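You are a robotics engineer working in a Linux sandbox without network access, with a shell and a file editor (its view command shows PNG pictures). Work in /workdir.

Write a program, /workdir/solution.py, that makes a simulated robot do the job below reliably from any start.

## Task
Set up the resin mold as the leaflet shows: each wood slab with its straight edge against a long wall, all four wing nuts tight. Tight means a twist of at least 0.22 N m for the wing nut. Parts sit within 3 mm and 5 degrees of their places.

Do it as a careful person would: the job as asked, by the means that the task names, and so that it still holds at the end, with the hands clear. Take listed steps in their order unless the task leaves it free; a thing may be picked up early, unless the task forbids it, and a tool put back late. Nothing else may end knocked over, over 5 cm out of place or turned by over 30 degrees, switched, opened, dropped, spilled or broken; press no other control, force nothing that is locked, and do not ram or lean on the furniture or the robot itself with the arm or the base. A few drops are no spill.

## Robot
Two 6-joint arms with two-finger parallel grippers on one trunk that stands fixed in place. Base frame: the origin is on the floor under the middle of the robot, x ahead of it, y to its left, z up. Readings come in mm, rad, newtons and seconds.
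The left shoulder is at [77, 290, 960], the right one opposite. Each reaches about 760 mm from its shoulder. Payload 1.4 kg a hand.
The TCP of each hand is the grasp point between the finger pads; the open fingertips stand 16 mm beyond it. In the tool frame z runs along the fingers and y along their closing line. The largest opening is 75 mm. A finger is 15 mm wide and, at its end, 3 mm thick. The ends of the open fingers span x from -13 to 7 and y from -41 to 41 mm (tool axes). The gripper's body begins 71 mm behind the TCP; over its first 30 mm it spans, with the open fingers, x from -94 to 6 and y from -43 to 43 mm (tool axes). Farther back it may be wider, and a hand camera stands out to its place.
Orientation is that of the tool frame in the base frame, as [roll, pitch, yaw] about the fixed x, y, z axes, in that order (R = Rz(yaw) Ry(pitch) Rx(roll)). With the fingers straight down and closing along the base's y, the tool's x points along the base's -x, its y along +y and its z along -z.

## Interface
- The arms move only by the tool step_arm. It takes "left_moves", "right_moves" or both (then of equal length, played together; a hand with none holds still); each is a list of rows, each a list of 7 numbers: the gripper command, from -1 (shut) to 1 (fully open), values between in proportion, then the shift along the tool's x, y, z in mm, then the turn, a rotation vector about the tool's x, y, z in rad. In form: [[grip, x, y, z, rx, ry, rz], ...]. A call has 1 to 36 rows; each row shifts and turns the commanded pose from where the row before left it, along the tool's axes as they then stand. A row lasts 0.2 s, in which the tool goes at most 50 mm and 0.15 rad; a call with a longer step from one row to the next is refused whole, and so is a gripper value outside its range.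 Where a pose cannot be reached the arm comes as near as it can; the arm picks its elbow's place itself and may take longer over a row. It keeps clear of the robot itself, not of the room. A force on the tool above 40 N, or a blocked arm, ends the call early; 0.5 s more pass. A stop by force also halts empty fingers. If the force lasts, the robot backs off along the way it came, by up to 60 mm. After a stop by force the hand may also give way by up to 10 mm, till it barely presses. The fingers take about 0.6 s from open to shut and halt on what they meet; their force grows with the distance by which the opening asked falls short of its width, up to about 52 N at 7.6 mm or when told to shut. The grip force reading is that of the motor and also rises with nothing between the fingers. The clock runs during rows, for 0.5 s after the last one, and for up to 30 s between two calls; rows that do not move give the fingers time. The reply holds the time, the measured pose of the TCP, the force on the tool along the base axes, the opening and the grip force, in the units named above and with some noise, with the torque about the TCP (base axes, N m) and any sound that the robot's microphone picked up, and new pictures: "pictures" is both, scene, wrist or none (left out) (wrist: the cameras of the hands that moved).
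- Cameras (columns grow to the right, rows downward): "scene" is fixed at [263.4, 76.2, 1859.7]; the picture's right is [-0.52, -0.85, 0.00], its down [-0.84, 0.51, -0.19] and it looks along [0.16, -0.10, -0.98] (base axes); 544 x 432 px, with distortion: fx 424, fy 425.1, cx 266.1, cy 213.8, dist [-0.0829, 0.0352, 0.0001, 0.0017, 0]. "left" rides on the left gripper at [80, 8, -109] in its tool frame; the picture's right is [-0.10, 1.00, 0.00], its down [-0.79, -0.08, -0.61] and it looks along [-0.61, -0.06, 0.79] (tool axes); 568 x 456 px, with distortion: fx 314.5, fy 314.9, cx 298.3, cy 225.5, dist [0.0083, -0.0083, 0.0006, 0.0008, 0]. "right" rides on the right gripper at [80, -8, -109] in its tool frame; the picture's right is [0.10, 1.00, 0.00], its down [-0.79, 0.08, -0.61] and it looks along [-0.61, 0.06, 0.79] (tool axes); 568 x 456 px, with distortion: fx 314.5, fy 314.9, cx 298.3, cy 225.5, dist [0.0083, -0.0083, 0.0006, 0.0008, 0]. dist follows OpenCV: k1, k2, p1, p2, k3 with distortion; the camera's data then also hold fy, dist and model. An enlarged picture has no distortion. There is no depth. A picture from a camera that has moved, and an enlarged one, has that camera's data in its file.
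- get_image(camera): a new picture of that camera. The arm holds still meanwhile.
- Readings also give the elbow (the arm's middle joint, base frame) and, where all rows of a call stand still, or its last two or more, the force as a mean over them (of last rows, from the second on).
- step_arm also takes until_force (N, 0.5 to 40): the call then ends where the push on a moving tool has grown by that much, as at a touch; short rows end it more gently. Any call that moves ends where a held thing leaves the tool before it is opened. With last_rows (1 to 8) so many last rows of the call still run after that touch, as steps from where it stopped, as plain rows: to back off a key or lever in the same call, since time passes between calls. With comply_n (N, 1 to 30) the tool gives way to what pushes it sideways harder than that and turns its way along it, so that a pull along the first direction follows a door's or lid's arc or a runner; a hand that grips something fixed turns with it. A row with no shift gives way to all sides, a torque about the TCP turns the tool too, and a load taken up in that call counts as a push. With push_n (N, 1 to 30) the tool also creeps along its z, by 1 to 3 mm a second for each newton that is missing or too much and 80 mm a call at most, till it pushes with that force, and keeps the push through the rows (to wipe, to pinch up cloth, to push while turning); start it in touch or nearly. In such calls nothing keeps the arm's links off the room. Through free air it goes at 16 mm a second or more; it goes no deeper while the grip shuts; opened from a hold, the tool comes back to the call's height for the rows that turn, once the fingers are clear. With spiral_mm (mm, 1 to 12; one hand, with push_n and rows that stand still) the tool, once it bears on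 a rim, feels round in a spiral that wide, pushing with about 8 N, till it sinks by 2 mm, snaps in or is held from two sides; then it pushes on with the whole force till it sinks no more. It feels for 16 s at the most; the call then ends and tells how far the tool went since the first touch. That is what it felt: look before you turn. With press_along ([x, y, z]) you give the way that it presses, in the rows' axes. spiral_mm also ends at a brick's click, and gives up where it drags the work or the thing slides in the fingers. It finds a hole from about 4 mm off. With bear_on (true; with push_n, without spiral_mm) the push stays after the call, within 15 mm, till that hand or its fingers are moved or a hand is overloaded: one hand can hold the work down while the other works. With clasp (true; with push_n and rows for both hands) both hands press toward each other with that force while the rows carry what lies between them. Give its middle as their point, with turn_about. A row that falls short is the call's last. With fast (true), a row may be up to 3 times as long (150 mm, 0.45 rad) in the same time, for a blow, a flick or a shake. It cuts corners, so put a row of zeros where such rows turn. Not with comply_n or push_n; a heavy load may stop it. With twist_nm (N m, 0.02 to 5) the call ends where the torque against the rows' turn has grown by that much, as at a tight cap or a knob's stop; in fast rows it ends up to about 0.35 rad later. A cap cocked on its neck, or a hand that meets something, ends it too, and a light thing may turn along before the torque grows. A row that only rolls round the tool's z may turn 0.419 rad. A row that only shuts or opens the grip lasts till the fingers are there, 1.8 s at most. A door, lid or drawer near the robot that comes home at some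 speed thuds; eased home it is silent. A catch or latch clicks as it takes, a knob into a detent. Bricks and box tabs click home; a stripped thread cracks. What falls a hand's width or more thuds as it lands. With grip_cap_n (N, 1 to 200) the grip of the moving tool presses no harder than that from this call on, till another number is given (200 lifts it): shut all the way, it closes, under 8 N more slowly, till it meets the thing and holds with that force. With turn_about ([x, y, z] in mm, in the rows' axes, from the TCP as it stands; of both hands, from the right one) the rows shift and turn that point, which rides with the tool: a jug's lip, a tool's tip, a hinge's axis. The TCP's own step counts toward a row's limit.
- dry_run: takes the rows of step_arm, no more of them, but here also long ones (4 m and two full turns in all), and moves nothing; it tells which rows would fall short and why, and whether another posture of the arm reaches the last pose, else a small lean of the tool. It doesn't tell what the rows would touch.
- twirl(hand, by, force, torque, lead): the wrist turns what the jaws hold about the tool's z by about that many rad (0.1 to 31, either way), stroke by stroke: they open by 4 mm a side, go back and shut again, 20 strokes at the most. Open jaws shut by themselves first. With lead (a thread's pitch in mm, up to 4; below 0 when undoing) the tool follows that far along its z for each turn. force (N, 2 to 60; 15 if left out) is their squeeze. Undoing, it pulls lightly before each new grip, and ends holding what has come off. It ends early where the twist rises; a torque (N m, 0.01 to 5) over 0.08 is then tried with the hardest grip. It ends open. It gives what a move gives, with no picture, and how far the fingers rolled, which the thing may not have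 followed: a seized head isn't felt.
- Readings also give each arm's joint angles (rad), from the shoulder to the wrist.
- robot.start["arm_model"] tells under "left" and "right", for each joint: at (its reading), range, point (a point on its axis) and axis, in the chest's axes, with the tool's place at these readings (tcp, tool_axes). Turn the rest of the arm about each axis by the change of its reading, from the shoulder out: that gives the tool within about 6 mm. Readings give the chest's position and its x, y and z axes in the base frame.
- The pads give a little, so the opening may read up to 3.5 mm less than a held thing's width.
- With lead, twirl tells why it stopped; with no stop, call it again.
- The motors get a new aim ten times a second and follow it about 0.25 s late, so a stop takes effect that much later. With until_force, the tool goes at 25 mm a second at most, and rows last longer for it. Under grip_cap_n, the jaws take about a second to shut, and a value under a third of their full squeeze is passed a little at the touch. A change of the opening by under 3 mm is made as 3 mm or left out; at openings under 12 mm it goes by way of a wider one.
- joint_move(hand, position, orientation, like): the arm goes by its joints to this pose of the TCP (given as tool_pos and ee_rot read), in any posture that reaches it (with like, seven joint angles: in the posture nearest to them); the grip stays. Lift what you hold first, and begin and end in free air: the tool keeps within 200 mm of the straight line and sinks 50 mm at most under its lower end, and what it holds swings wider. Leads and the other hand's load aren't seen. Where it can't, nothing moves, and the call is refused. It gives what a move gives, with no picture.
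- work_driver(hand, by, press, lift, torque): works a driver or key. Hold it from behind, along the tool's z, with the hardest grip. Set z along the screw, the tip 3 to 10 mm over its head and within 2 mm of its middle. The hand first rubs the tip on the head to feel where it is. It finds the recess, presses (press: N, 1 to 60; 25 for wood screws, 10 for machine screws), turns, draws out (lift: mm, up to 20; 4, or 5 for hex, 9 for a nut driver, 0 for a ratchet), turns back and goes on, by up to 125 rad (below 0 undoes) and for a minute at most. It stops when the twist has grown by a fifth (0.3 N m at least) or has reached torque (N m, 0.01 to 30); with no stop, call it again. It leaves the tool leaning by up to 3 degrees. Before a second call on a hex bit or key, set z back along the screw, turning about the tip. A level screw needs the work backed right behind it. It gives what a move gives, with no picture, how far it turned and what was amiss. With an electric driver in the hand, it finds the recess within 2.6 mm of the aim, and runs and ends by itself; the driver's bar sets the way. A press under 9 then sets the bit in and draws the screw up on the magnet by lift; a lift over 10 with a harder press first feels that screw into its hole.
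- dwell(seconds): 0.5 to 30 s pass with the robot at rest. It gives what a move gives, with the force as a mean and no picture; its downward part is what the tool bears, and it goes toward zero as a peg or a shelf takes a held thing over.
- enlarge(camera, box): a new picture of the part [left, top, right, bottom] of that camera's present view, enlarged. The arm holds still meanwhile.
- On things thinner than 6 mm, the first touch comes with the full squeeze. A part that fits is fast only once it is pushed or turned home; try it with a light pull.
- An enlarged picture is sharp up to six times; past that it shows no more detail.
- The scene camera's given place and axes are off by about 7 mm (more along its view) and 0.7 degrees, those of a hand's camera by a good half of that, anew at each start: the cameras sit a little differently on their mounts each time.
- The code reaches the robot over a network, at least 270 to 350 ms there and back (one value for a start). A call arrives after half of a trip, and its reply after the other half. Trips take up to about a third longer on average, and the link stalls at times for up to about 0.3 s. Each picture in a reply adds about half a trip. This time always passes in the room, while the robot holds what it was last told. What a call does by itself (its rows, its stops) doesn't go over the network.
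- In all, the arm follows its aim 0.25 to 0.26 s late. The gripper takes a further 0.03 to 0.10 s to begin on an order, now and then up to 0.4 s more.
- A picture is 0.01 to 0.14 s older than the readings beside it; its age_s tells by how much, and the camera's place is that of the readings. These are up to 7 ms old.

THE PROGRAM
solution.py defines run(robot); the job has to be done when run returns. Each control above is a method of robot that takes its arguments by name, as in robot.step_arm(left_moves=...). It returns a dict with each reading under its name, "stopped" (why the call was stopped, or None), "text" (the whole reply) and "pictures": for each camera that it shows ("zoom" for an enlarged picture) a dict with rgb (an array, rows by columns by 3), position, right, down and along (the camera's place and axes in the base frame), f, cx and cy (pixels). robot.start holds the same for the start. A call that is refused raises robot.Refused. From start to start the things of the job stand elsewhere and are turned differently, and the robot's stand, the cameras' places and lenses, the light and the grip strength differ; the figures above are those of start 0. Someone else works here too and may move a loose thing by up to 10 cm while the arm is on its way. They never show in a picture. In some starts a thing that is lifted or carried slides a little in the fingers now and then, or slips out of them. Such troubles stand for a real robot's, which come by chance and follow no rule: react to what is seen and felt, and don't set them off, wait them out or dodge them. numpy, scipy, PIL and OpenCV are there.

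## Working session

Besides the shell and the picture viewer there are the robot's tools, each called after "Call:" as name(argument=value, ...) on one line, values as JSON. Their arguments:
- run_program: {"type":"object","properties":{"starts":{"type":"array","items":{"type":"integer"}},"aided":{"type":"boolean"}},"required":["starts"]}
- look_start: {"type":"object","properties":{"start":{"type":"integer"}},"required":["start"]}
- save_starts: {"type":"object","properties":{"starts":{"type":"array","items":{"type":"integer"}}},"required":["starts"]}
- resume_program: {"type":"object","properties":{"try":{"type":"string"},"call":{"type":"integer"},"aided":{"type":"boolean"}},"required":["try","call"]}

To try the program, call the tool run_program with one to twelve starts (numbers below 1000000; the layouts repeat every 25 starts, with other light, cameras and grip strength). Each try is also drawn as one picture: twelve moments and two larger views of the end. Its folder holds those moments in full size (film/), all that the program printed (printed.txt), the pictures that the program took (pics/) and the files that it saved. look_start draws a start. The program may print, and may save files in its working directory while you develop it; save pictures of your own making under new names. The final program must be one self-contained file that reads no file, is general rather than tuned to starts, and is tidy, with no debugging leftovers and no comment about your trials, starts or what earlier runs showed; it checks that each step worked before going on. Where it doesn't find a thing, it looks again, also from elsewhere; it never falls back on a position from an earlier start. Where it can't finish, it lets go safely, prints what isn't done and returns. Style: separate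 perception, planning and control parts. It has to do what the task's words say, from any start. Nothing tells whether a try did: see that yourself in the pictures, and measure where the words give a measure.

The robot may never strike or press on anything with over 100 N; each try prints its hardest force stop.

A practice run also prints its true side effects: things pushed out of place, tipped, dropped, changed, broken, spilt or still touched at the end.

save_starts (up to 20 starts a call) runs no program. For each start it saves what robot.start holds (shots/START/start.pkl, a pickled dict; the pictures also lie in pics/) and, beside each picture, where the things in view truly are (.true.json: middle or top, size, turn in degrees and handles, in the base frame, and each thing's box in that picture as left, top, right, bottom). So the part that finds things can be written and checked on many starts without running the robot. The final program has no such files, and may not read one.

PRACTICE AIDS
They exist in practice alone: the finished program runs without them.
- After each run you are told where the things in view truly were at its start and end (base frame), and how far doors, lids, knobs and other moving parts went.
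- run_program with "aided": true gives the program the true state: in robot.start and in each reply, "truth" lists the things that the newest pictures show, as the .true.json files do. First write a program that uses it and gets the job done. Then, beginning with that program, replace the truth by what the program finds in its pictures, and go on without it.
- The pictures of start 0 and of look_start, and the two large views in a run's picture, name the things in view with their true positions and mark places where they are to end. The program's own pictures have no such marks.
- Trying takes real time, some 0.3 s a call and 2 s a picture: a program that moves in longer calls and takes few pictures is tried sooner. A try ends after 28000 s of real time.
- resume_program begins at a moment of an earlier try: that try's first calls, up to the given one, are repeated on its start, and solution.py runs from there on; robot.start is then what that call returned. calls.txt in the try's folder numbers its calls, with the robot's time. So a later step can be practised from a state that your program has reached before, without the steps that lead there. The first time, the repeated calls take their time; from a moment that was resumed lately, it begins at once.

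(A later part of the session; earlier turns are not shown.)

Call:
run_program(starts=[270,272,273,274,275,276,277,278,279,280,281,282])

```text
start 270: the program ran to its end; ended at 1557 s after 527 calls; force stops 0; side effects: none; picture: runs/069_start270/film.png
truly, at the start (base frame, mm): long mold wall middle [495.0, 245.0, 753.0], turned -5.0 degrees; short mold wall middle [394.0, 125.0, 753.0], turned -15.0 degrees; walnut slab middle [534.0, -153.0, 749.0], turned -2.0 degrees; clamp bar middle [617.0, 468.0, 749.0], turned -90.0 degrees; long mold wall middle [575.0, 340.0, 753.0], turned -10.0 degrees; short mold wall middle [390.0, -40.0, 753.0], turned 7.0 degrees; maple slab middle [583.0, -229.0, 749.0], turned 1.0 degrees; clamp bar middle [561.0, 420.0, 749.0], turned -90.0 degrees; wing nut middle [504.0, -319.0, 750.0], turned -5.0 degrees; wing nut middle [511.0, -440.0, 750.0], turned -33.0 degrees; wing nut middle [676.0, -317.0, 750.0], turned 137.0 degrees; wing nut middle [526.0, -380.0, 750.0], turned 117.0 degrees; mold base middle [570.0, 50.0, 772.0], turned -90.0 degrees
truly, at the end (base frame, mm): long mold wall middle [485.0, 47.0, 768.0], turned -91.0 degrees; short mold wall middle [568.0, 161.0, 768.0], turned -91.0 degrees; walnut slab middle [520.0, 45.0, 764.0], turned -91.0 degrees; clamp bar middle [565.0, -14.0, 782.0], turned -91.0 degrees; long mold wall middle [648.0, 43.0, 768.0], turned 89.0 degrees; short mold wall middle [564.0, -71.0, 768.0], turned -92.0 degrees; maple slab middle [613.0, 42.0, 764.0], turned 88.0 degrees; clamp bar middle [568.0, 106.0, 782.0], turned -91.0 degrees; wing nut middle [487.0, 108.0, 801.0], turned 65.0 degrees; wing nut middle [649.0, 104.0, 801.0],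 turned 62.0 degrees; wing nut middle [646.0, -16.0, 801.0], turned -135.0 degrees; wing nut middle [484.0, -12.0, 801.0], turned 43.0 degrees

start 272: the program ran to its end; ended at 1602 s after 546 calls; force stops 0; side effects: none; picture: runs/069_start272/film.png
truly, at the start (base frame, mm): long mold wall middle [567.0, 195.0, 753.0], turned 0.0 degrees; short mold wall middle [388.0, 139.0, 753.0], turned 1.0 degrees; walnut slab middle [521.0, -207.0, 749.0], turned -1.0 degrees; clamp bar middle [589.0, 340.0, 749.0], turned 77.0 degrees; long mold wall middle [562.0, 261.0, 753.0], turned 0.0 degrees; short mold wall middle [365.0, -91.0, 753.0], turned -5.0 degrees; maple slab middle [477.0, -293.0, 749.0], turned -9.0 degrees; clamp bar middle [452.0, 451.0, 749.0], turned 63.0 degrees; wing nut middle [428.0, -426.0, 750.0], turned -165.0 degrees; wing nut middle [483.0, -383.0, 750.0], turned -91.0 degrees; wing nut middle [597.0, -378.0, 750.0], turned 138.0 degrees; wing nut middle [638.0, -423.0, 750.0], turned -176.0 degrees
truly, at the end (base frame, mm): long mold wall middle [642.0, 3.0, 768.0], turned 93.0 degrees; short mold wall middle [554.0, 114.0, 768.0], turned -87.0 degrees; walnut slab middle [514.0, -5.0, 764.0], turned -87.0 degrees; clamp bar middle [557.0, 59.0, 782.0], turned 93.0 degrees; long mold wall middle [479.0, -5.0, 768.0], turned -87.0 degrees; short mold wall middle [565.0, -117.0, 768.0], turned -87.0 degrees; maple slab middle [607.0, 1.0, 764.0], turned 93.0 degrees; clamp bar middle [563.0, -62.0, 782.0], turned -87.0 degrees; wing nut middle [476.0, 55.0, 801.0], turned -94.0 degrees; wing nut middle [482.0, -65.0, 801.0], turned 128.0 degrees; wing nut middle [638.0, 63.0, 801.0], turned 75.0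 degrees; wing nut middle [644.0, -57.0, 801.0], turned 55.0 degrees

start 273: the program ran to its end; ended at 2482 s after 676 calls; force stops 0; side effects: none; picture: runs/069_start273/film.png
truly, at the start (base frame, mm): long mold wall middle [515.0, 197.0, 753.0], turned -179.0 degrees; short mold wall middle [413.0, 70.0, 753.0], turned 157.0 degrees; walnut slab middle [565.0, -207.0, 749.0], turned 6.0 degrees; clamp bar middle [465.0, 298.0, 749.0], turned 91.0 degrees; long mold wall middle [555.0, 255.0, 753.0], turned 1.0 degrees; short mold wall middle [380.0, -139.0, 753.0], turned -14.0 degrees; maple slab middle [646.0, -288.0, 749.0], turned -1.0 degrees; clamp bar middle [542.0, 448.0, 749.0], turned -176.0 degrees; wing nut middle [557.0, -414.0, 750.0], turned -62.0 degrees; wing nut middle [459.0, -459.0, 750.0], turned 119.0 degrees; wing nut middle [615.0, -439.0, 750.0], turned -92.0 degrees; wing nut middle [695.0, -421.0, 750.0], turned -161.0 degrees; mold base middle [570.0, 0.0, 772.0], turned -90.0 degrees
truly, at the end (base frame, mm): long mold wall middle [643.0, 1.0, 768.0], turned 93.0 degrees; short mold wall middle [556.0, 113.0, 768.0], turned 93.0 degrees; walnut slab middle [515.0, -6.0, 764.0], turned -88.0 degrees; clamp bar middle [559.0, 58.0, 782.0], turned 92.0 degrees; long mold wall middle [480.0, -6.0, 768.0], turned -88.0 degrees; short mold wall middle [566.0, -119.0, 768.0], turned -88.0 degrees; maple slab middle [609.0, 0.0, 764.0], turned 93.0 degrees; clamp bar middle [564.0, -63.0, 782.0], turned 92.0 degrees; wing nut middle [483.0, -66.0, 801.0], turned -132.0 degrees; wing nut middle [478.0, 54.0, 801.0], turned -110.0 degrees; wing nut middle [640.0, 61.0, 801.0], turned -114.0 degrees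; wing nut middle [645.0, -59.0, 801.0], turned -127.0 degrees

start 274: the program ran to its end; ended at 1467 s after 488 calls; force stops 0; side effects: none; picture: runs/069_start274/film.png
truly, at the start (base frame, mm): long mold wall middle [555.0, 195.0, 753.0], turned -1.0 degrees; short mold wall middle [436.0, 74.0, 753.0], turned -173.0 degrees; walnut slab middle [542.0, -201.0, 749.0], turned 2.0 degrees; clamp bar middle [378.0, 274.0, 749.0], turned 171.0 degrees; long mold wall middle [553.0, 273.0, 753.0], turned -12.0 degrees; short mold wall middle [391.0, -100.0, 753.0], turned -16.0 degrees; maple slab middle [605.0, -287.0, 749.0], turned 7.0 degrees; clamp bar middle [572.0, 417.0, 749.0], turned -151.0 degrees; wing nut middle [457.0, -288.0, 750.0], turned 144.0 degrees; wing nut middle [444.0, -398.0, 750.0], turned 110.0 degrees; wing nut middle [576.0, -435.0, 750.0], turned -47.0 degrees; wing nut middle [752.0, -279.0, 750.0], turned -164.0 degrees; mold base middle [570.0, 0.0, 772.0], turned -90.0 degrees
truly, at the end (base frame, mm): long mold wall middle [639.0, -3.0, 768.0], turned 85.0 degrees; short mold wall middle [569.0, 119.0, 768.0], turned 85.0 degrees; walnut slab middle [512.0, 7.0, 764.0], turned -95.0 degrees; clamp bar middle [563.0, 65.0, 782.0], turned 85.0 degrees; long mold wall middle [477.0, 12.0, 768.0], turned -95.0 degrees; short mold wall middle [546.0, -111.0, 768.0], turned -95.0 degrees; maple slab middle [605.0, -1.0, 764.0], turned 85.0 degrees; clamp bar middle [552.0, -55.0, 782.0], turned -96.0 degrees; wing nut middle [483.0, 72.0, 801.0], turned -118.0 degrees; wing nut middle [472.0, -47.0, 801.0], turned -144.0 degrees; wing nut middle [644.0, 57.0, 801.0], turned 56.0 degrees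; wing nut middle [633.0, -62.0, 801.0], turned -144.0 degrees

start 275: the program ran to its end; ended at 1508 s after 522 calls; force stops 0; side effects: none; picture: runs/069_start275/film.png
truly, at the start (base frame, mm): long mold wall middle [564.0, 175.0, 753.0], turned 1.0 degrees; short mold wall middle [365.0, 108.0, 753.0], turned 4.0 degrees; walnut slab middle [578.0, -194.0, 749.0], turned -5.0 degrees; clamp bar middle [507.0, 347.0, 749.0], turned 84.0 degrees; long mold wall middle [618.0, 266.0, 753.0], turned 1.0 degrees; short mold wall middle [414.0, -144.0, 753.0], turned -11.0 degrees; maple slab middle [502.0, -312.0, 749.0], turned -2.0 degrees; clamp bar middle [569.0, 426.0, 749.0], turned -103.0 degrees; wing nut middle [392.0, -433.0, 750.0], turned -129.0 degrees; wing nut middle [446.0, -442.0, 750.0], turned 84.0 degrees; wing nut middle [490.0, -385.0, 750.0], turned 96.0 degrees; wing nut middle [709.0, -273.0, 750.0], turned 104.0 degrees; mold base middle [570.0, 0.0, 772.0], turned -90.0 degrees
truly, at the end (base frame, mm): long mold wall middle [484.0, 6.0, 768.0], turned -92.0 degrees; short mold wall middle [570.0, 119.0, 768.0], turned 88.0 degrees; walnut slab middle [520.0, 5.0, 764.0], turned -93.0 degrees; clamp bar middle [568.0, 63.0, 782.0], turned 87.0 degrees; long mold wall middle [646.0, 0.0, 768.0], turned 88.0 degrees; short mold wall middle [560.0, -112.0, 768.0], turned -92.0 degrees; maple slab middle [611.0, 2.0, 764.0], turned 88.0 degrees; clamp bar middle [564.0, -57.0, 782.0], turned -93.0 degrees; wing nut middle [482.0, -53.0, 801.0], turned -141.0 degrees; wing nut middle [649.0, 60.0, 801.0], turned 60.0 degrees; wing nut middle [487.0, 67.0, 801.0], turned 63.0 degrees; wing nut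 middle [644.0, -60.0, 801.0], turned 42.0 degrees

start 276: the program ran to its end; ended at 1482 s after 487 calls; force stops 0; side effects: none; picture: runs/069_start276/film.png
truly, at the start (base frame, mm): long mold wall middle [526.0, 352.0, 753.0], turned 3.0 degrees; short mold wall middle [378.0, 231.0, 753.0], turned 177.0 degrees; walnut slab middle [473.0, -51.0, 749.0], turned 5.0 degrees; clamp bar middle [483.0, 580.0, 749.0], turned -95.0 degrees; long mold wall middle [622.0, 438.0, 753.0], turned -1.0 degrees; short mold wall middle [428.0, 98.0, 753.0], turned 0.0 degrees; maple slab middle [528.0, -130.0, 749.0], turned -3.0 degrees; clamp bar middle [546.0, 493.0, 749.0], turned -91.0 degrees; wing nut middle [568.0, -281.0, 750.0], turned -45.0 degrees; wing nut middle [430.0, -245.0, 750.0], turned -151.0 degrees; wing nut middle [516.0, -204.0, 750.0], turned 81.0 degrees; wing nut middle [759.0, -196.0, 750.0], turned 46.0 degrees; mold base middle [570.0, 150.0, 772.0], turned -90.0 degrees
truly, at the end (base frame, mm): long mold wall middle [476.0, 158.0, 768.0], turned -94.0 degrees; short mold wall middle [565.0, 268.0, 768.0], turned 86.0 degrees; walnut slab middle [511.0, 154.0, 764.0], turned -94.0 degrees; clamp bar middle [561.0, 211.0, 782.0], turned -94.0 degrees; long mold wall middle [639.0, 146.0, 768.0], turned 86.0 degrees; short mold wall middle [549.0, 36.0, 768.0], turned 86.0 degrees; maple slab middle [604.0, 149.0, 764.0], turned 86.0 degrees; clamp bar middle [553.0, 93.0, 782.0], turned -94.0 degrees; wing nut middle [642.0, 206.0, 801.0], turned 68.0 degrees; wing nut middle [481.0, 217.0, 801.0], turned -117.0 degrees; wing nut middle [473.0, 98.0, 801.0], turned 37.0 degrees; wing nut middle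 [634.0, 87.0, 801.0], turned -149.0 degrees

start 277: the program ran to its end; ended at 1505 s after 503 calls; force stops 0; side effects: none; picture: runs/069_start277/film.png
truly, at the start (base frame, mm): long mold wall middle [520.0, 285.0, 753.0], turned -4.0 degrees; short mold wall middle [395.0, 167.0, 753.0], turned -141.0 degrees; walnut slab middle [559.0, -103.0, 749.0], turned 2.0 degrees; clamp bar middle [591.0, 407.0, 749.0], turned 99.0 degrees; long mold wall middle [540.0, 344.0, 753.0], turned -4.0 degrees; short mold wall middle [412.0, 1.0, 753.0], turned 3.0 degrees; maple slab middle [489.0, -178.0, 749.0], turned 3.0 degrees; clamp bar middle [671.0, 533.0, 749.0], turned 51.0 degrees; wing nut middle [443.0, -273.0, 750.0], turned 85.0 degrees; wing nut middle [549.0, -246.0, 750.0], turned 160.0 degrees; wing nut middle [511.0, -355.0, 750.0], turned -36.0 degrees; wing nut middle [570.0, -330.0, 750.0], turned 92.0 degrees; mold base middle [570.0, 100.0, 772.0], turned -90.0 degrees
truly, at the end (base frame, mm): long mold wall middle [475.0, 115.0, 768.0], turned -95.0 degrees; short mold wall middle [565.0, 223.0, 768.0], turned -95.0 degrees; walnut slab middle [510.0, 111.0, 764.0], turned -95.0 degrees; clamp bar middle [562.0, 168.0, 782.0], turned 85.0 degrees; long mold wall middle [637.0, 101.0, 768.0], turned 85.0 degrees; short mold wall middle [545.0, -8.0, 768.0], turned -95.0 degrees; maple slab middle [603.0, 104.0, 764.0], turned 85.0 degrees; clamp bar middle [551.0, 48.0, 782.0], turned 85.0 degrees; wing nut middle [480.0, 175.0, 801.0], turned 64.0 degrees; wing nut middle [470.0, 55.0, 801.0], turned -142.0 degrees; wing nut middle [642.0, 161.0, 801.0], turned 69.0 degrees; wing nut middle [631.0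, 41.0, 801.0], turned 51.0 degrees

start 278: the program ran to its end; ended at 1443 s after 477 calls; force stops 0; side effects: none; picture: runs/069_start278/film.png
truly, at the start (base frame, mm): long mold wall middle [510.0, 288.0, 753.0], turned -3.0 degrees; short mold wall middle [390.0, 180.0, 753.0], turned 156.0 degrees; walnut slab middle [572.0, -106.0, 749.0], turned 1.0 degrees; clamp bar middle [495.0, 410.0, 749.0], turned -78.0 degrees; long mold wall middle [592.0, 339.0, 753.0], turned -178.0 degrees; short mold wall middle [393.0, -34.0, 753.0], turned 24.0 degrees; maple slab middle [478.0, -180.0, 749.0], turned 3.0 degrees; clamp bar middle [623.0, 556.0, 749.0], turned -70.0 degrees; wing nut middle [378.0, -272.0, 750.0], turned -79.0 degrees; wing nut middle [485.0, -331.0, 750.0], turned 52.0 degrees; wing nut middle [615.0, -331.0, 750.0], turned 86.0 degrees; wing nut middle [699.0, -241.0, 750.0], turned -97.0 degrees
truly, at the end (base frame, mm): long mold wall middle [475.0, 113.0, 768.0], turned -95.0 degrees; short mold wall middle [565.0, 222.0, 768.0], turned 85.0 degrees; walnut slab middle [510.0, 109.0, 764.0], turned -95.0 degrees; clamp bar middle [561.0, 167.0, 782.0], turned -95.0 degrees; long mold wall middle [637.0, 99.0, 768.0], turned 85.0 degrees; short mold wall middle [546.0, -10.0, 768.0], turned 85.0 degrees; maple slab middle [603.0, 103.0, 764.0], turned 85.0 degrees; clamp bar middle [551.0, 46.0, 782.0], turned -95.0 degrees; wing nut middle [480.0, 173.0, 801.0], turned -120.0 degrees; wing nut middle [470.0, 54.0, 801.0], turned 37.0 degrees; wing nut middle [642.0, 160.0, 801.0], turned 58.0 degrees; wing nut middle [632.0, 40.0, 801.0], turned -139.0 degrees

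start 279: the program ran to its end; ended at 1512 s after 501 calls; force stops 0; side effects: none; picture: runs/069_start279/film.png
truly, at the start (base frame, mm): long mold wall middle [518.0, 209.0, 753.0], turned 0.0 degrees; short mold wall middle [398.0, 74.0, 753.0], turned 4.0 degrees; walnut slab middle [546.0, -195.0, 749.0], turned 0.0 degrees; clamp bar middle [484.0, 349.0, 749.0], turned 79.0 degrees; long mold wall middle [529.0, 269.0, 753.0], turned 1.0 degrees; short mold wall middle [387.0, -128.0, 753.0], turned 0.0 degrees; maple slab middle [635.0, -285.0, 749.0], turned -4.0 degrees; clamp bar middle [521.0, 470.0, 749.0], turned -78.0 degrees; wing nut middle [446.0, -365.0, 750.0], turned 39.0 degrees; wing nut middle [535.0, -408.0, 750.0], turned -127.0 degrees; wing nut middle [564.0, -478.0, 750.0], turned 42.0 degrees; wing nut middle [721.0, -404.0, 750.0], turned 26.0 degrees; mold base middle [570.0, 0.0, 772.0], turned -90.0 degrees
truly, at the end (base frame, mm): long mold wall middle [645.0, 3.0, 768.0], turned 88.0 degrees; short mold wall middle [569.0, 122.0, 768.0], turned 88.0 degrees; walnut slab middle [517.0, 6.0, 764.0], turned -92.0 degrees; clamp bar middle [565.0, 67.0, 782.0], turned 88.0 degrees; long mold wall middle [482.0, 9.0, 768.0], turned -92.0 degrees; short mold wall middle [558.0, -110.0, 768.0], turned -92.0 degrees; maple slab middle [611.0, 4.0, 764.0], turned 88.0 degrees; clamp bar middle [561.0, -53.0, 782.0], turned -92.0 degrees; wing nut middle [485.0, 70.0, 801.0], turned 64.0 degrees; wing nut middle [480.0, -50.0, 801.0], turned -141.0 degrees; wing nut middle [647.0, 63.0, 801.0], turned -120.0 degrees; wing nut middle [642.0, -56.0, 801.0], turned 42.0 degrees

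start 280: the program ran to its end; ended at 1392 s after 453 calls; force stops 0; side effects: none; picture: runs/069_start280/film.png
truly, at the start (base frame, mm): long mold wall middle [527.0, 362.0, 753.0], turned 0.0 degrees; short mold wall middle [417.0, 248.0, 753.0], turned 12.0 degrees; walnut slab middle [510.0, -50.0, 749.0], turned 172.0 degrees; clamp bar middle [541.0, 466.0, 749.0], turned -92.0 degrees; long mold wall middle [513.0, 414.0, 753.0], turned 2.0 degrees; short mold wall middle [432.0, 81.0, 753.0], turned -4.0 degrees; maple slab middle [562.0, -184.0, 749.0], turned -3.0 degrees; clamp bar middle [518.0, 597.0, 749.0], turned 37.0 degrees; wing nut middle [393.0, -197.0, 750.0], turned 13.0 degrees; wing nut middle [546.0, -284.0, 750.0], turned -96.0 degrees; wing nut middle [463.0, -272.0, 750.0], turned 141.0 degrees; wing nut middle [600.0, -275.0, 750.0], turned -52.0 degrees; mold base middle [570.0, 150.0, 772.0], turned -90.0 degrees
truly, at the end (base frame, mm): long mold wall middle [473.0, 161.0, 768.0], turned -95.0 degrees; short mold wall middle [563.0, 270.0, 768.0], turned -95.0 degrees; walnut slab middle [508.0, 157.0, 764.0], turned -95.0 degrees; clamp bar middle [558.0, 214.0, 782.0], turned -95.0 degrees; long mold wall middle [636.0, 148.0, 768.0], turned 85.0 degrees; short mold wall middle [544.0, 39.0, 768.0], turned -95.0 degrees; maple slab middle [601.0, 149.0, 764.0], turned 85.0 degrees; clamp bar middle [549.0, 96.0, 782.0], turned -95.0 degrees; wing nut middle [478.0, 222.0, 801.0], turned 62.0 degrees; wing nut middle [469.0, 102.0, 801.0], turned -144.0 degrees; wing nut middle [640.0, 208.0, 801.0], turned -108.0 degrees; wing nut middle [630.0, 89.0, 801.0], turned 51.0 degrees

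start 281: the program ran to its end; ended at 1473 s after 484 calls; force stops 0; side effects: none; picture: runs/069_start281/film.png
truly, at the start (base frame, mm): long mold wall middle [527.0, 261.0, 753.0], turned -1.0 degrees; short mold wall middle [391.0, 107.0, 753.0], turned -174.0 degrees; walnut slab middle [522.0, -150.0, 749.0], turned -10.0 degrees; clamp bar middle [592.0, 370.0, 749.0], turned -89.0 degrees; long mold wall middle [550.0, 303.0, 753.0], turned -1.0 degrees; short mold wall middle [374.0, -79.0, 753.0], turned -1.0 degrees; maple slab middle [530.0, -250.0, 749.0], turned 0.0 degrees; clamp bar middle [558.0, 471.0, 749.0], turned -73.0 degrees; wing nut middle [466.0, -378.0, 750.0], turned -70.0 degrees; wing nut middle [407.0, -344.0, 750.0], turned 148.0 degrees; wing nut middle [590.0, -316.0, 750.0], turned 22.0 degrees; wing nut middle [636.0, -413.0, 750.0], turned -176.0 degrees; mold base middle [570.0, 50.0, 772.0], turned -90.0 degrees
truly, at the end (base frame, mm): long mold wall middle [640.0, 53.0, 768.0], turned 87.0 degrees; short mold wall middle [565.0, 172.0, 768.0], turned -93.0 degrees; walnut slab middle [512.0, 57.0, 764.0], turned -93.0 degrees; clamp bar middle [556.0, -3.0, 782.0], turned -93.0 degrees; long mold wall middle [477.0, 61.0, 768.0], turned -93.0 degrees; short mold wall middle [552.0, -59.0, 768.0], turned -93.0 degrees; maple slab middle [605.0, 53.0, 764.0], turned 87.0 degrees; clamp bar middle [561.0, 118.0, 782.0], turned -93.0 degrees; wing nut middle [474.0, 1.0, 801.0], turned 40.0 degrees; wing nut middle [480.0, 121.0, 801.0], turned -114.0 degrees; wing nut middle [642.0, 114.0, 801.0], turned 56.0 degrees; wing nut middle [636.0, -6.0, 801.0], turned -137.0 degrees

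start 282: the program ran to its end; ended at 1442 s after 474 calls; force stops 0; side effects: none; picture: runs/069_start282/film.png
truly, at the start (base frame, mm): long mold wall middle [548.0, 172.0, 753.0], turned 1.0 degrees; short mold wall middle [371.0, 112.0, 753.0], turned -8.0 degrees; walnut slab middle [543.0, -222.0, 749.0], turned -1.0 degrees; clamp bar middle [607.0, 349.0, 749.0], turned -84.0 degrees; long mold wall middle [498.0, 253.0, 753.0], turned 3.0 degrees; short mold wall middle [399.0, -100.0, 753.0], turned -19.0 degrees; maple slab middle [510.0, -310.0, 749.0], turned -2.0 degrees; clamp bar middle [538.0, 470.0, 749.0], turned 54.0 degrees; wing nut middle [563.0, -404.0, 750.0], turned -156.0 degrees; wing nut middle [444.0, -462.0, 750.0], turned -23.0 degrees; wing nut middle [505.0, -452.0, 750.0], turned -159.0 degrees; wing nut middle [659.0, -398.0, 750.0], turned 138.0 degrees
truly, at the end (base frame, mm): long mold wall middle [483.0, 8.0, 768.0], turned -94.0 degrees; short mold wall middle [571.0, 118.0, 768.0], turned -94.0 degrees; walnut slab middle [518.0, 4.0, 764.0], turned -94.0 degrees; clamp bar middle [561.0, -58.0, 782.0], turned -94.0 degrees; long mold wall middle [646.0, -3.0, 768.0], turned 86.0 degrees; short mold wall middle [556.0, -113.0, 768.0], turned -94.0 degrees; maple slab middle [611.0, 0.0, 764.0], turned 86.0 degrees; clamp bar middle [568.0, 64.0, 782.0], turned 86.0 degrees; wing nut middle [487.0, 68.0, 801.0], turned -119.0 degrees; wing nut middle [480.0, -52.0, 801.0], turned 36.0 degrees; wing nut middle [649.0, 58.0, 801.0], turned -124.0 degrees; wing nut middle [641.0, -62.0, 801.0], turned -139.0 degrees
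```

```bash
cd /workdir; cp -r src src_069; python dev/final.py | tail -3; cp solution.py dev/final_069.py; cat dev/sum.sh; dev/sum.sh 069; grep -h "MISHAP\|ALERT" runs/069_*/printed.txt | sort | uniq -c; for d in runs/069_*; do echo $d $(awk '/^STEP [34] /{f=1} /^STEP 5 /{f=0} f&&/  work/{n++} f&&/  line/{l++} END{print n, l}' $d/printed.txt); done; for d in runs/068_*; do echo $d $(awk '/^STEP [34] /{f=1} /^STEP 5 /{f=0} f&&/  work/{n++} f&&/  line/{l++} END{print n, l}' $d/printed.txt); done
```

```text
unused top set()
undefined set()
2808 lines
#!/bin/bash
# sum.sh RUN...: the unusual lines of the logs
for r in "$@"; do echo "== $r"; grep -E "MISHAP|MISSING|text:|raked|survey|Trace|ALERT" /workdir/runs/$r/log.txt | grep -v -E "torque grew|text: stopped" | cut -c1-130
awk '/ work /{w++} / home /{h++} / line /{l++} / plan /{p++} / stroke /{s++} END{print "work",w,"home",h,"line",l,"plans",p,"strokes",s}' /workdir/runs/$r/log.txt; done
== 069
runs/069_start270
runs/069_start272
runs/069_start273
runs/069_start274
runs/069_start275
runs/069_start276
runs/069_start277
runs/069_start278
runs/069_start279
runs/069_start280
runs/069_start281
runs/069_start282
runs/068_start260
runs/068_start261
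runs/068_start262
runs/068_start263
runs/068_start264
runs/068_start265
runs/068_start266
runs/068_start267
runs/068_start268
runs/068_start269
runs/068_start270
runs/068_start271grep: /workdir/runs/069/log.txt: No such file or directory
awk: fatal: cannot open file `/workdir/runs/069/log.txt' for reading: No such file or directory
```

```bash
cd /workdir; dev/sum.sh $(cd runs; ls -d 069_*); for d in runs/069_* runs/068_*; do echo $d $(awk '/STEP [34] /{f=1} /STEP 5 /{f=0} f&&/  work/{n++} f&&/  line/{l++} END{print n, l}' $d/log.txt); done
```

```text
== 069_start270
  8 survey lost []
 99 survey lost []
122 MISHAP the short wall did not go in
189 MISHAP the maple slab is not where it was
work 17 home 14 line 27 plans 22 strokes 52
== 069_start272
  8 survey lost ['walnut slab']
 39 survey lost []
104 survey lost []
186 MISHAP the clamp bar is not where it was
195 MISHAP the left arm was stopped: stopped in row 4 (left hand): the held thing left the tool; the commanded pose is now the mea
196   ALERT dropped clamp bar [468.2 431.8 818.7]
205 survey lost []
214 MISHAP the left arm was stopped: stopped in row 6 (left hand): the held thing left the tool; the commanded pose is now the mea
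215   ALERT dropped clamp bar [509.3 311.7 810.9]
224 survey lost []
245 MISHAP the left arm was stopped: stopped in row 3 (left hand): the held thing left the tool; the commanded pose is now the mea
246   ALERT dropped clamp bar [508.3 385.6 747.5]
255 survey lost []
281 survey lost []
work 17 home 8 line 30 plans 23 strokes 52
== 069_start273
  8 survey lost []
 41 survey lost []
 97 survey lost []
339 survey lost []
411 MISHAP the right arm was stopped: stopped in row 6 (right hand): the held thing left the tool; the commanded pose is now the m
412   ALERT dropped wing nut [ 637.  -459.6  776.9]
421 survey lost ['wing nut']
426 survey lost ['wing nut']
443 MISHAP no loose wing nut was found
452 survey lost ['wing nut']
457 survey lost ['wing nut']
474 MISHAP no loose wing nut was found
483 survey lost ['wing nut']
488 survey lost ['wing nut']
505 MISHAP no loose wing nut was found
514 survey lost ['wing nut']
519 survey lost ['wing nut']
536 MISHAP no loose wing nut was found
545 survey lost ['wing nut']
550 survey lost ['wing nut']
566 MISHAP the wing nut is not where it was
work 13 home 8 line 23 plans 22 strokes 54
== 069_start274
  7 survey lost []
 36 survey lost []
104 survey lost []
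work 17 home 8 line 16 plans 20 strokes 52
== 069_start275
  7 survey lost []
 36 survey lost []
100 survey lost []
work 23 home 8 line 24 plans 21 strokes 52
== 069_start276
  8 survey lost []
420   MISSING ['wing nut']
work 14 home 8 line 25 plans 20 strokes 52
== 069_start277
  8 survey lost []
131   MISSING ['maple slab']
156 survey lost []
199   raked [ -74.5 -101.1    0. ] 1.0
384 MISHAP the fingers did not get back round the nut
work 15 home 8 line 22 plans 19 strokes 52
== 069_start278
  7 survey lost []
 89 survey lost []
work 15 home 8 line 20 plans 19 strokes 52
== 069_start279
  6 survey lost []
 35 survey lost []
work 17 home 8 line 22 plans 20 strokes 52
== 069_start280
  7 survey lost []
173   raked [-105.7  -77.5    0. ] 1.0
work 16 home 8 line 19 plans 18 strokes 52
== 069_start281
  6 survey lost []
 70 MISHAP the long wall is not where it was
 77 survey lost []
work 17 home 8 line 18 plans 21 strokes 52
== 069_start282
  6 survey lost []
 34 survey lost []
101 survey lost []
work 14 home 8 line 15 plans 20 strokes 52
runs/069_start270 4 6
runs/069_start272 2 5
runs/069_start273 2 2
runs/069_start274 7 2
runs/069_start275 5 3
runs/069_start276 3 5
runs/069_start277 4 6
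runs/069_start278 4 2
runs/069_start279 5 3
runs/069_start280 5 2
runs/069_start281 7 2
runs/069_start282 2 2
runs/068_start260 8 3
runs/068_start261 2 5
runs/068_start262 6 2
runs/068_start263 2 2
runs/068_start264 5 3
runs/068_start265 4 4
runs/068_start266 16 12
runs/068_start267 5 3
runs/068_start268 2 4
runs/068_start269 5 2
runs/068_start270 12 25
runs/068_start271 6 4
```

```bash
cd /workdir; sed -n '/STEP 3 /,/STEP 5 /p' runs/069_start270/log.txt | cut -c1-200; echo; awk '$1>=405 && $1<=600' runs/069_start273/log.txt | cut -c1-170 | grep -v "look" | head -60
```

```text
 99 STEP 3 a short wall
 99 plan short wall left True 0.0 [421.6 235. ] [420.3 168.2]
100    look l 516 0.97 
101   over [ 0.9 -0.3  0.8  0.  -0.5  0. ]
102   lower [ 1.1 -1.6 -0.1 -0.2  0.  -0. ]
103   shut 11.2 12.0 [0. 0. 0.]
104    look l 476 0.97 
104   held [-1.5  0.8  8.2  0.8 -0.2  0.2]
105    look l 464 0.98 
106    look l 418 0.96 
106   line [-0.1  0.6 -1.5  0.1 -0.2 -0. ]
107   work [-0.7  2.8 -9.2  0.2  0.2  0.2]
108   home [-0.5  0.9  7.   0.2  0.1 -0.1]
109   home [-0.2  1.7  6.6  0.1  0.1 -0. ]
110   home [-0.4  1.4  5.9  0.1  0.1 -0.2]
113    look l 450 0.98 
114    look l 439 0.94 
114   line [-1.5  0.1  2.  -0.3 -0.6 -0.1]
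115    look l 426 0.95 
115   line [-1.6  0.5 -0.9  0.2 -0.   0.2]
116    look l 420 0.94 
116   line [-1.1  0.6 -0.5  0.1  0.2 -0.2]
117   work [ 0.2  1.7 -8.1  0.   0.4  0.1]
118   home [ 1.1  1.2  6.1 -0.2 -0.2  0. ]
119   home [ 0.8  0.1  5.7 -0.  -0.1 -0.3]
120   home [ 0.7  0.4  5.3  0.1 -0.  -0.3]
122 MISHAP the short wall did not go in
126    look l 440 0.91 
129   down [ 1.3  0.6  5.9  0.1 -0.3  0.2]
132    look l 556 0.96 
132 plan short wall left True 0.0 [425.3 235.7] [419.7 168.1]
133    look l 485 0.99 
134   over [ 0.2 -0.8  0.9  0.  -0.1 -0.1]
135   lower [ 0.4  0.9  0.8 -0.2 -0.   0.3]
136   shut 11.2 12.0 [0. 0. 0.]
137    look l 410 0.99 
137   held [-1.3  0.1 -2.2  0.1  0.  -0.1]
138    look l 434 0.95 
139    look l 401 0.93 
139   line [ 0.4 -0.4 -1.2 -0.1 -0.1 -0.1]
140   work [ -0.6   3.  -10.9   0.4   0.3   0.3]
141   home [-0.3  1.5  0.1  0.2  0.   0.4]
144    look l 389 0.96 
144   mounted short wall [-0.   0.2 -0.  -0.   0.   0.1] 83.7 1.0 0
144 checkpoint 04
144 STEP 4 a short wall
144 plan short wall right True 0.0 [ 399.2 -189.5] [425.5 -63.7]
146    look r 499 0.98 
147   over [ 0.1 -0.2 -0.7 -0.2  0.1 -0.1]
148   lower [ 0.1 -0.2  0.4  0.2 -0.2 -0.1]
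149   shut 11.2 12.0 [0. 0. 0.]
150    look r 439 1.00 
150   held [-0.1 -0.  -0.3  0.  -0.5  0.1]
151    look r 749 0.98 
152    look r 719 0.98 
152   line [-0.5  0.8 -2.7 -0.2  0.3 -0.1]
153   work [-1.6  0.3 -9.6 -0.3  0.6 -0.1]
154   home [ 0.6  0.5 -0.4  0.  -0.1  0.3]
157    look r 759 0.96 
157   mounted short wall [-0.   0.7 -0.  -0.  -0.   0.5] 168.2 1.0 0
157 checkpoint 05
157 STEP 5 the walnut slab

407   over [-0.5 -0.9  1.4 -0.1  0.1 -0.1]
408   lower [ 0.7  0.9  1.1 -0.1 -0.3 -0. ]
409   shut 15.5 17.8 [ -6.2 -46.7 -14.1]
410   held [-0.7 -0.5  0.3 -0.3 -0.7  0. ]
411    text: stopped in row 6 (right hand): the held thing left the tool; the commanded pose is now the measured one
411 MISHAP the right arm was stopped: stopped in row 6 (right hand): the held thing left the tool; the commanded pose is now the measured one
412   ALERT dropped wing nut [ 637.  -459.6  776.9]
421       try wing nut True [ 588. -463.    0.    0.    0.    0.] [ 585.7 -463.2    0.     0.    -0.    57.8] 54 0.53 1.00
421       try wing nut True [ 565. -471.    0.    0.    0.    0.] [ 565.7 -472.    -0.     0.    -0.   165.9] 53 0.61 1.00
421       try wing nut True [ 579. -481.    0.    0.    0.    0.] [ 580.9 -480.7    0.    -0.    -0.    32.7] 56 0.55 1.00
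421       try wing nut True [ 741. -543.    0.    0.    0.    0.] [ 743.8 -546.3    0.     0.    -0.    60.9] 52 0.37 1.00
421       try wing nut True [840. 458.   0.   0.   0.   0.] [846.7 457.3   0.    0.    0.   86.3] 53 0.43 1.00
421       try wing nut True [ 441.9 -271.9   32.9    0.     0.     0. ] [ 441.4 -272.5   33.    -0.3   -0.3   67.3] 56 0.47 1.00
421       try wing nut True [ 442.9 -258.3   32.9    0.     0.     0. ] [ 443.9 -259.1   33.1    0.5    0.6   65.8] 56 0.56 1.00
421       try wing nut True [ 441.9 -285.6   32.9    0.     0.     0. ] [ 443.6 -285.2   33.    -0.7   -0.4   88.4] 53 0.54 1.00
421       try wing nut True [ 507.  -140.1   14.6    0.     0.     0. ] [ 506.2 -141.4   14.8   -1.5    0.1  148.6] 41 0.64 1.00
421       try wing nut True [ 446.3 -164.4   40.7    0.     0.     0. ] [ 448.8 -164.2   40.8   -2.9    0.1  107.7] 54 0.60 1.00
421       try wing nut True [ 446.7 -252.2   14.6    0.     0.     0. ] [ 452.9 -252.2   15.1   -0.7   -0.6   55.9] 21 0.74 1.00
421       try wing nut True [ 344.9 -143.1   14.6    0.     0.     0. ] [ 344.4 -144.9   14.9   -2.8    0.6    1.8] 49 0.57 1.00
421       try wing nut False [ 882. -544.    0.    0.    0.   90.] [ 877.6 -552.3   -0.     0.     0.    78.1] 17 0.34 0.22
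421       try wing nut False [ 804. -546.    0.    0.    0.   90.] [ 818.9 -557.7   -0.    -0.     0.   -18. ] 19 0.48 0.24
421       try wing nut False [ 714. -544.    0.    0.    0.   75.] [ 712.4 -546.8   -0.    -0.    -0.    63. ] 48 0.23 0.27
421       try wing nut False [ 760. -546.    0.    0.    0.   90.] [ 769.1 -552.2   -0.    -0.    -0.   -17.5] 45 0.25 0.24
421       try wing nut False [ 584. -474.    0.    0.    0.   75.] [ 576.8 -467.5   -0.    -0.     0.    99.1] 60 0.63 0.36
421       try wing nut False [ 397.8 -178.    40.7    0.     0.    90. ] [ 392.9 -158.7   40.9    3.1   -0.2 -103.1] 74 0.36 0.03
421       try wing nut False [ 420.6 -312.1   14.6    0.     0.    90. ] [ 398.8 -300.4   14.9    0.5   -0.   -18.1] 15 0.34 0.01
421       try wing nut False [ 441.7 -189.6   14.6    0.     0.   105. ] [ 436.1 -171.6   14.6   -0.     0.   -75. ] 0 0.00 0.02
421       try wing nut False [ 463.5 -138.2   14.6    0.     0.    90. ] [ 472.6 -133.8   14.6    0.3   -1.6   90.4] 69 0.55 0.16
421       try wing nut False [ 368.6 -140.1   14.6    0.     0.    90. ] [ 365.3 -129.7   14.9   -2.8   -0.5   54.1] 62 0.54 0.21
421       try wing nut False [ 423.9 -138.2   14.6    0.     0.    90. ] [ 414.8 -131.8   14.7   -2.1   -1.8   53.6] 61 0.37 0.15
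421       try wing nut False [ 882. -544.    0.    0.    0.   90.] [ 867.7 -550.6   -0.    -0.     0.   126. ] 20 0.55 0.24
421       try wing nut False [ 804. -546.    0.    0.    0.   90.] [ 806.6 -551.    -0.    -0.     0.   102. ] 21 0.39 0.26
421       try wing nut False [ 714. -544.    0.    0.    0.   75.] [ 723.3 -547.9   -0.    -0.     0.    99.5] 60 0.34 0.29
421       try wing nut False [ 760. -546.    0.    0.    0.   90.] [ 745.  -548.8   -0.    -0.     0.   113.9] 58 0.31 0.27
421       try wing nut False [ 584. -474.    0.    0.    0.   75.] [ 576.3 -469.7   -0.    -0.     0.   134.8] 58 0.57 0.37
421       try wing nut False [ 397.8 -178.    40.7    0.     0.    90. ] [ 383.9 -162.8   39.2   -2.7    0.6 -150. ] 64 0.46 0.03
421       try wing nut False [ 420.6 -312.1   14.6    0.     0.    90. ] [ 420.8 -330.7   14.8   -0.7    0.2 -102. ] 40 0.40 0.02
421       try wing nut False [ 441.7 -189.6   14.6    0.     0.   105. ] [ 441.5 -172.2   14.6   -0.    -0.   -99. ] 0 0.00 0.02
421       try wing nut False [ 463.5 -138.2   14.6    0.     0.    90. ] [ 453.  -132.4   16.1    1.2   -2.1   90.3] 72 0.50 0.15
421       try wing nut False [ 368.6 -140.1   14.6    0.     0.    90. ] [ 371.6 -132.7   15.3    1.4    0.9   77.9] 71 0.49 0.24
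421       try wing nut False [ 423.9 -138.2   14.6    0.     0.    90. ] [ 422.5 -132.8   15.8    0.5   -2.    90.3] 72 0.49 0.16
421       try wing nut False [ 882. -544.    0.    0.    0.   90.] [ 867.7 -550.6   -0.    -0.    -0.   113.9] 22 0.26 0.27
421       try wing nut False [ 804. -546.    0.    0.    0.   90.] [ 805.7 -557.6   -0.    -0.    -0.  -138.1] 19 0.46 0.24
421       try wing nut False [ 714. -544.    0.    0.    0.   75.] [ 703.6 -553.    -0.     0.    -0.  -118.1] 54 0.25 0.28
421       try wing nut False [ 760. -546.    0.    0.    0.   90.] [ 759.9 -554.5   -0.    -0.    -0.  -126.1] 39 0.30 0.25
421       try wing nut False [ 584. -474.    0.    0.    0.   75.] [ 575.7 -474.1    0.    -0.     0.   -93. ] 55 0.50 0.31
421       try wing nut False [ 397.8 -178.    40.7    0.     0.    90. ] [ 394.1 -158.1   40.1    2.4    4.7  -90.1] 64 0.36 0.03
421       try wing nut False [ 420.6 -312.1   14.6    0.     0.    90. ] [ 413.2 -334.2   14.2   -0.3   -0.6  -77.9] 25 0.36 0.01
421       try wing nut False [ 441.7 -189.6   14.6    0.     0.   105. ] [ 440.  -174.5   14.6    0.     0.   -87. ] 0 0.00 0.02
421       try wing nut False [ 463.5 -138.2   14.6    0.     0.    90. ] [ 459.5 -132.3   14.1    0.2   -1.8  101.4] 82 0.70 0.16
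421       try wing nut False [ 368.6 -140.1   14.6    0.     0.    90. ] [ 367.9 -132.9   14.5   -1.1   -0.6   53.3] 71 0.49 0.23
421       try wing nut False [ 423.9 -138.2   14.6    0.     0.    90. ] [ 424.1 -133.4   14.    -0.6   -2.5  101.7] 80 0.59 0.16
421 survey lost ['wing nut']
426       try wing nut True [ 588. -463.    0.    0.    0.    0.] [ 585.7 -463.3    0.     0.    -0.    58.4] 54 0.56 1.00
426       try wing nut True [ 579. -481.    0.    0.    0.    0.] [ 580.1 -478.    -0.    -0.     0.    38.2] 56 0.52 1.00
426       try wing nut True [ 565. -472.    0.    0.    0.    0.] [ 565.9 -473.6    0.     0.     0.   177. ] 56 0.56 1.00
426       try wing nut True [ 741. -543.    0.    0.    0.    0.] [ 744.7 -546.6    0.     0.    -0.    55.2] 53 0.31 1.00
426       try wing nut True [840. 458.   0.   0.   0.   0.] [846.6 457.2   0.    0.    0.   86.3] 53 0.45 1.00
426       try wing nut True [ 441.9 -271.9   33.     0.     0.     0. ] [ 443.3 -271.7   33.     1.     0.3  111.2] 51 0.62 1.00
426       try wing nut True [ 442.9 -258.3   33.     0.     0.     0. ] [ 443.7 -258.8   33.1    2.     0.3   68. ] 55 0.52 1.00
```

```bash
cd /workdir; awk '$1>=426 && $1<=600' runs/069_start273/log.txt | cut -c1-170 | grep -v "look" | awk '!/try/ || /\[ *5[67][0-9]\.?[0-9]* +-4[67]/' | head -120 | tail -95; ls runs/069_start273/pics | awk -F_ '$1>=421 && $1<=444' | grep png | tr '\n' ' '; grep -n "def difference" -A5 src/a_geometry.py
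```

```text
452       try wing nut False [ 584. -474.    0.    0.    0.   75.] [ 576.9 -467.5   -0.     0.     0.    99. ] 60 0.60 0.36
452       try wing nut False [ 584. -474.    0.    0.    0.   75.] [ 576.3 -469.7   -0.    -0.    -0.   134.6] 58 0.59 0.38
452       try wing nut False [ 584. -474.    0.    0.    0.   75.] [ 575.7 -474.1    0.    -0.     0.   -92.8] 55 0.55 0.31
452 survey lost ['wing nut']
457       try wing nut True [ 565. -472.    0.    0.    0.    0.] [ 566.1 -473.8    0.     0.     0.   177.9] 56 0.60 1.00
457       try wing nut True [ 579. -481.    0.    0.    0.    0.] [ 579.  -478.6   -0.    -0.     0.    35.4] 56 0.48 1.00
457       try wing nut False [ 584. -476.    0.    0.    0.   60.] [ 578.4 -466.9   -0.    -0.    -0.    84.1] 59 0.61 0.35
457       try wing nut False [ 584. -476.    0.    0.    0.   60.] [ 576.8 -469.6   -0.    -0.     0.   131.8] 58 0.57 0.37
457       try wing nut False [ 584. -476.    0.    0.    0.   60.] [ 575.5 -470.2   -0.     0.    -0.  -144.8] 57 0.52 0.29
457 survey lost ['wing nut']
468       try wing nut True [ 567. -473.    0.    0.    0.    0.] [ 565.4 -472.9   -0.     0.     0.    22.6] 76 0.54 1.00
468       try wing nut False [ 580. -474.    0.    0.    0.   90.] [ 578.1 -476.6    0.    -0.     0.   -76.5] 88 0.49 0.43
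468       try wing nut False [ 580. -474.    0.    0.    0.   90.] [ 574.  -469.5   -0.     0.     0.   150.6] 83 0.47 0.40
468       try wing nut False [ 580. -474.    0.    0.    0.   90.] [ 576.6 -475.6    0.     0.     0.   -78.3] 73 0.48 0.41
474 MISHAP no loose wing nut was found
483       try wing nut True [ 565. -471.    0.    0.    0.    0.] [ 565.9 -472.5    0.     0.     0.   171.6] 55 0.60 1.00
483       try wing nut False [ 584. -474.    0.    0.    0.   75.] [ 578.  -467.1   -0.     0.    -0.    87.1] 59 0.62 0.36
483       try wing nut False [ 584. -474.    0.    0.    0.   75.] [ 576.3 -469.7   -0.    -0.    -0.   134.7] 58 0.55 0.39
483       try wing nut False [ 584. -474.    0.    0.    0.   75.] [ 575.7 -474.1    0.    -0.     0.   -93.1] 55 0.49 0.32
483 survey lost ['wing nut']
488       try wing nut True [ 565. -472.    0.    0.    0.    0.] [ 565.9 -472.9   -0.    -0.     0.   168. ] 54 0.60 1.00
488       try wing nut False [ 584. -474.    0.    0.    0.   90.] [ 576.8 -467.5   -0.    -0.     0.   101.7] 62 0.59 0.35
488       try wing nut False [ 584. -474.    0.    0.    0.   90.] [ 576.3 -469.8   -0.    -0.    -0.   137.6] 57 0.55 0.38
488       try wing nut False [ 584. -474.    0.    0.    0.   90.] [ 577.4 -471.7    0.     0.    -0.   113.6] 66 0.55 0.30
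488 survey lost ['wing nut']
499       try wing nut True [ 567. -464.    0.    0.    0.    0.] [ 566.7 -462.8   -0.     0.     0.     2.4] 67 0.58 1.00
499       try wing nut True [ 581. -471.    0.    0.    0.    0.] [ 578.8 -471.6   -0.    -0.    -0.    14.1] 71 0.44 1.00
499       try wing nut False [ 582. -474.    0.    0.    0.   75.] [ 577.5 -476.2    0.    -0.     0.   -79.5] 88 0.45 0.41
499       try wing nut False [ 582. -474.    0.    0.    0.   75.] [ 574.6 -469.2   -0.    -0.    -0.   146.7] 84 0.45 0.38
499       try wing nut False [ 582. -474.    0.    0.    0.   75.] [ 577.4 -474.7    0.    -0.    -0.   -83.2] 73 0.49 0.41
505 MISHAP no loose wing nut was found
514       try wing nut True [ 565. -472.    0.    0.    0.    0.] [ 565.7 -473.    -0.     0.     0.   170.2] 54 0.67 1.00
514       try wing nut False [ 584. -474.    0.    0.    0.   90.] [ 579.  -466.6   -0.    -0.    -0.    78.2] 56 0.54 0.36
514       try wing nut False [ 584. -474.    0.    0.    0.   90.] [ 576.3 -469.7   -0.    -0.    -0.   137.5] 57 0.53 0.39
514       try wing nut False [ 584. -474.    0.    0.    0.   90.] [ 577.4 -471.8    0.     0.    -0.   113.6] 66 0.56 0.30
514 survey lost ['wing nut']
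519       try wing nut True [ 565. -472.    0.    0.    0.    0.] [ 565.9 -473.1   -0.    -0.     0.   169.7] 54 0.66 1.00
519       try wing nut False [ 582. -474.    0.    0.    0.   75.] [ 576.7 -468.5   -0.    -0.     0.    99.1] 60 0.56 0.36
519       try wing nut False [ 582. -474.    0.    0.    0.   75.] [ 575.6 -469.2   -0.    -0.    -0.   134.9] 58 0.56 0.39
519       try wing nut False [ 582. -474.    0.    0.    0.   75.] [ 575.6 -475.4    0.     0.     0.   -93.3] 55 0.56 0.31
519 survey lost ['wing nut']
530       try wing nut True [ 569. -462.    0.    0.    0.    0.] [ 567.3 -462.6    0.     0.     0.     0.8] 66 0.59 1.00
530       try wing nut False [ 582. -474.    0.    0.    0.   75.] [ 577.2 -475.9   -0.     0.    -0.   -69.4] 85 0.53 0.39
530       try wing nut False [ 582. -474.    0.    0.    0.   75.] [ 573.6 -469.7   -0.    -0.     0.   148.4] 84 0.49 0.39
530       try wing nut False [ 582. -474.    0.    0.    0.   75.] [ 577.4 -474.7    0.    -0.    -0.   -82.7] 74 0.46 0.40
536 MISHAP no loose wing nut was found
545       try wing nut True [ 565. -472.    0.    0.    0.    0.] [ 565.8 -473.1    0.     0.     0.   174.2] 55 0.61 1.00
545       try wing nut False [ 584. -474.    0.    0.    0.   75.] [ 576.8 -467.5   -0.     0.     0.    99.3] 60 0.59 0.35
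545       try wing nut False [ 584. -474.    0.    0.    0.   75.] [ 576.4 -469.7   -0.    -0.    -0.   134.6] 58 0.52 0.38
545       try wing nut False [ 584. -474.    0.    0.    0.   75.] [ 575.6 -474.1    0.    -0.     0.   -92.5] 55 0.48 0.30
545 survey lost ['wing nut']
550       try wing nut True [ 565. -471.    0.    0.    0.    0.] [ 565.6 -472.7   -0.     0.     0.   168.6] 54 0.62 1.00
550       try wing nut True [ 579. -481.    0.    0.    0.    0.] [ 578.1 -478.1   -0.    -0.    -0.    45.1] 56 0.49 1.00
550       try wing nut False [ 584. -474.    0.    0.    0.   75.] [ 578.  -467.1    0.     0.    -0.    86.9] 59 0.65 0.36
550       try wing nut False [ 584. -474.    0.    0.    0.   75.] [ 576.4 -469.7   -0.    -0.    -0.   134.6] 58 0.56 0.38
550       try wing nut False [ 584. -474.    0.    0.    0.   75.] [ 575.7 -474.1    0.    -0.     0.   -92.6] 55 0.51 0.32
550 survey lost ['wing nut']
561       try wing nut True [ 567. -464.    0.    0.    0.    0.] [ 566.7 -463.2    0.     0.    -0.     3.5] 66 0.66 1.00
561       try wing nut False [ 580. -474.    0.    0.    0.   90.] [ 577.5 -475.3   -0.    -0.    -0.   -65.9] 81 0.49 0.43
561       try wing nut False [ 580. -474.    0.    0.    0.   90.] [ 574.1 -469.6    0.     0.     0.   151.1] 83 0.48 0.39
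561       try wing nut False [ 580. -474.    0.    0.    0.   90.] [ 577.9 -475.7    0.    -0.     0.   -90.2] 74 0.48 0.40
561    found wing nut True 0.66 [ 566.7 -463.2    0.     0.    -0.     3.5] False
561 plan wing nut right False 3.6 [ 566.7 -463.2] [ 512. -490.]
566       try wing nut True [ 576.7 -479.3   -3.5    0.    -0.    40. ] [ 576.4 -478.8   -3.1   -0.2   -1.1   38.3] 243 0.28 1.00
566       try wing nut True [ 573.9 -479.3   -0.     0.    -0.    40. ] [ 573.9 -478.8   -0.     0.    -0.    37.8] 235 0.22 1.00
566       try wing nut True [ 571.2 -479.2    3.5    0.    -0.    40. ] [ 570.4 -479.2    4.5   -2.2    0.9   37.1] 234 0.21 1.00
566       try wing nut False [ 576.7 -479.3   -3.5    0.    -0.    40. ] [ 564.1 -478.7   -5.7    7.6    0.2   71.8] 264 0.24 1.00
566       try wing nut False [ 573.9 -479.3   -0.     0.    -0.    40. ] [ 560.1 -479.3   -0.    -0.    -0.    74.1] 271 0.14 1.00
566       try wing nut False [ 571.2 -479.2    3.5    0.    -0.    40. ] [ 558.4 -479.4    1.2    3.4    2.6   71.7] 267 0.20 1.00
566       try wing nut False [ 576. -476.    0.    0.    0.  105.] [ 572.2 -481.5   -0.    -0.     0.   -23.5] 273 0.26 1.00
566       try wing nut False [ 592. -488.    0.    0.    0.   30.] [ 577.  -475.8   -0.    -0.    -0.   -85.6] 300 0.23 1.00
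566       try wing nut False [ 576.7 -479.3   -3.5    0.    -0.    40. ] [ 568.3 -477.6   -3.8   -1.4   -0.8  -75.7] 268 0.26 1.00
566       try wing nut False [ 573.9 -479.3   -0.     0.    -0.    40. ] [ 565.8 -477.2    0.     0.    -0.   -77. ] 269 0.25 1.00
566       try wing nut False [ 571.2 -479.2    3.5    0.    -0.    40. ] [ 564.  -477.3    2.2   -1.2   -0.6  -77.1] 270 0.27 1.00
566       try wing nut False [ 576. -476.    0.    0.    0.  105.] [ 565.6 -477.9   -0.    -0.     0.   -77.2] 267 0.18 1.00
566       try wing nut False [ 576.7 -479.3   -3.5    0.    -0.    40. ] [ 580.7 -477.    -1.    -0.3    0.2  -68.1] 261 0.82 1.00
566       try wing nut False [ 573.9 -479.3   -0.     0.    -0.    40. ] [ 579.5 -477.3   -0.    -0.     0.   -68.2] 261 0.87 1.00
566       try wing nut False [ 571.2 -479.2    3.5    0.    -0.    40. ] [ 578.3 -477.7    0.4   -1.3    0.7  -68.7] 260 0.88 1.00
566       try wing nut False [ 576. -476.    0.    0.    0.  105.] [ 579.4 -477.3   -0.    -0.     0.   -68.2] 261 0.87 1.00
566       try wing nut False [ 592. -488.    0.    0.    0.   30.] [ 579.3 -477.2   -0.    -0.     0.   -68.3] 261 0.85 1.00
566    found wing nut False 0.87 [ 579.5 -477.3   -0.    -0.     0.   -68.2] False
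566 MISHAP the wing nut is not where it was
569 plan wing nut right False 9.9 [ 579.4 -477.2] [ 512. -490.]
573   over [ 0.5 -1.   0.1 -0.1  0.  -0.3]
574   lower [ 0.2  0.4 -1.8 -0.1  0.   0.1]
575   shut 14.8 36.0 [ 23.5 -23.5  87.8]
578   held [-1.8 -0.1 -0.7 -0.  -0.  -0. ]
581   down [-2.1 -0.4  0.5  0.1  0.3 -0.4]
588    found wing nut False 0.76 [ 510.8 -491.2   -2.9   -3.     0.3 -104.4] False
588 plan wing nut right True 5.8 [ 510.3 -491.2] [ 490. -490.]
593   over [-0.6  0.2  1.1  0.   0.3 -0.1]
594   lower [ 0.8 -0.6 -0.5 -0.1 -0.1  0.3]
596   shut 37.7 36.0 [13.  21.9  2.5]
597   held [ 1.4 -0.6 -2.1 -0.2 -0.4  0.1]
600   down [-1.6  0.6 -0.1  0.1  0.4 -0.2]
424_right.png 425_zoom.png 434_right.png 435_zoom.png 444_right.png 97:def difference(frame, origin):
98-    """The twist that nudges origin to frame."""
99-    return np.r_[frame[:3, 3] - origin[:3, 3], rotvec(frame[:3, :3] @ origin[:3, :3].T)]
100-
101-
102-def apart(frame, other):
```

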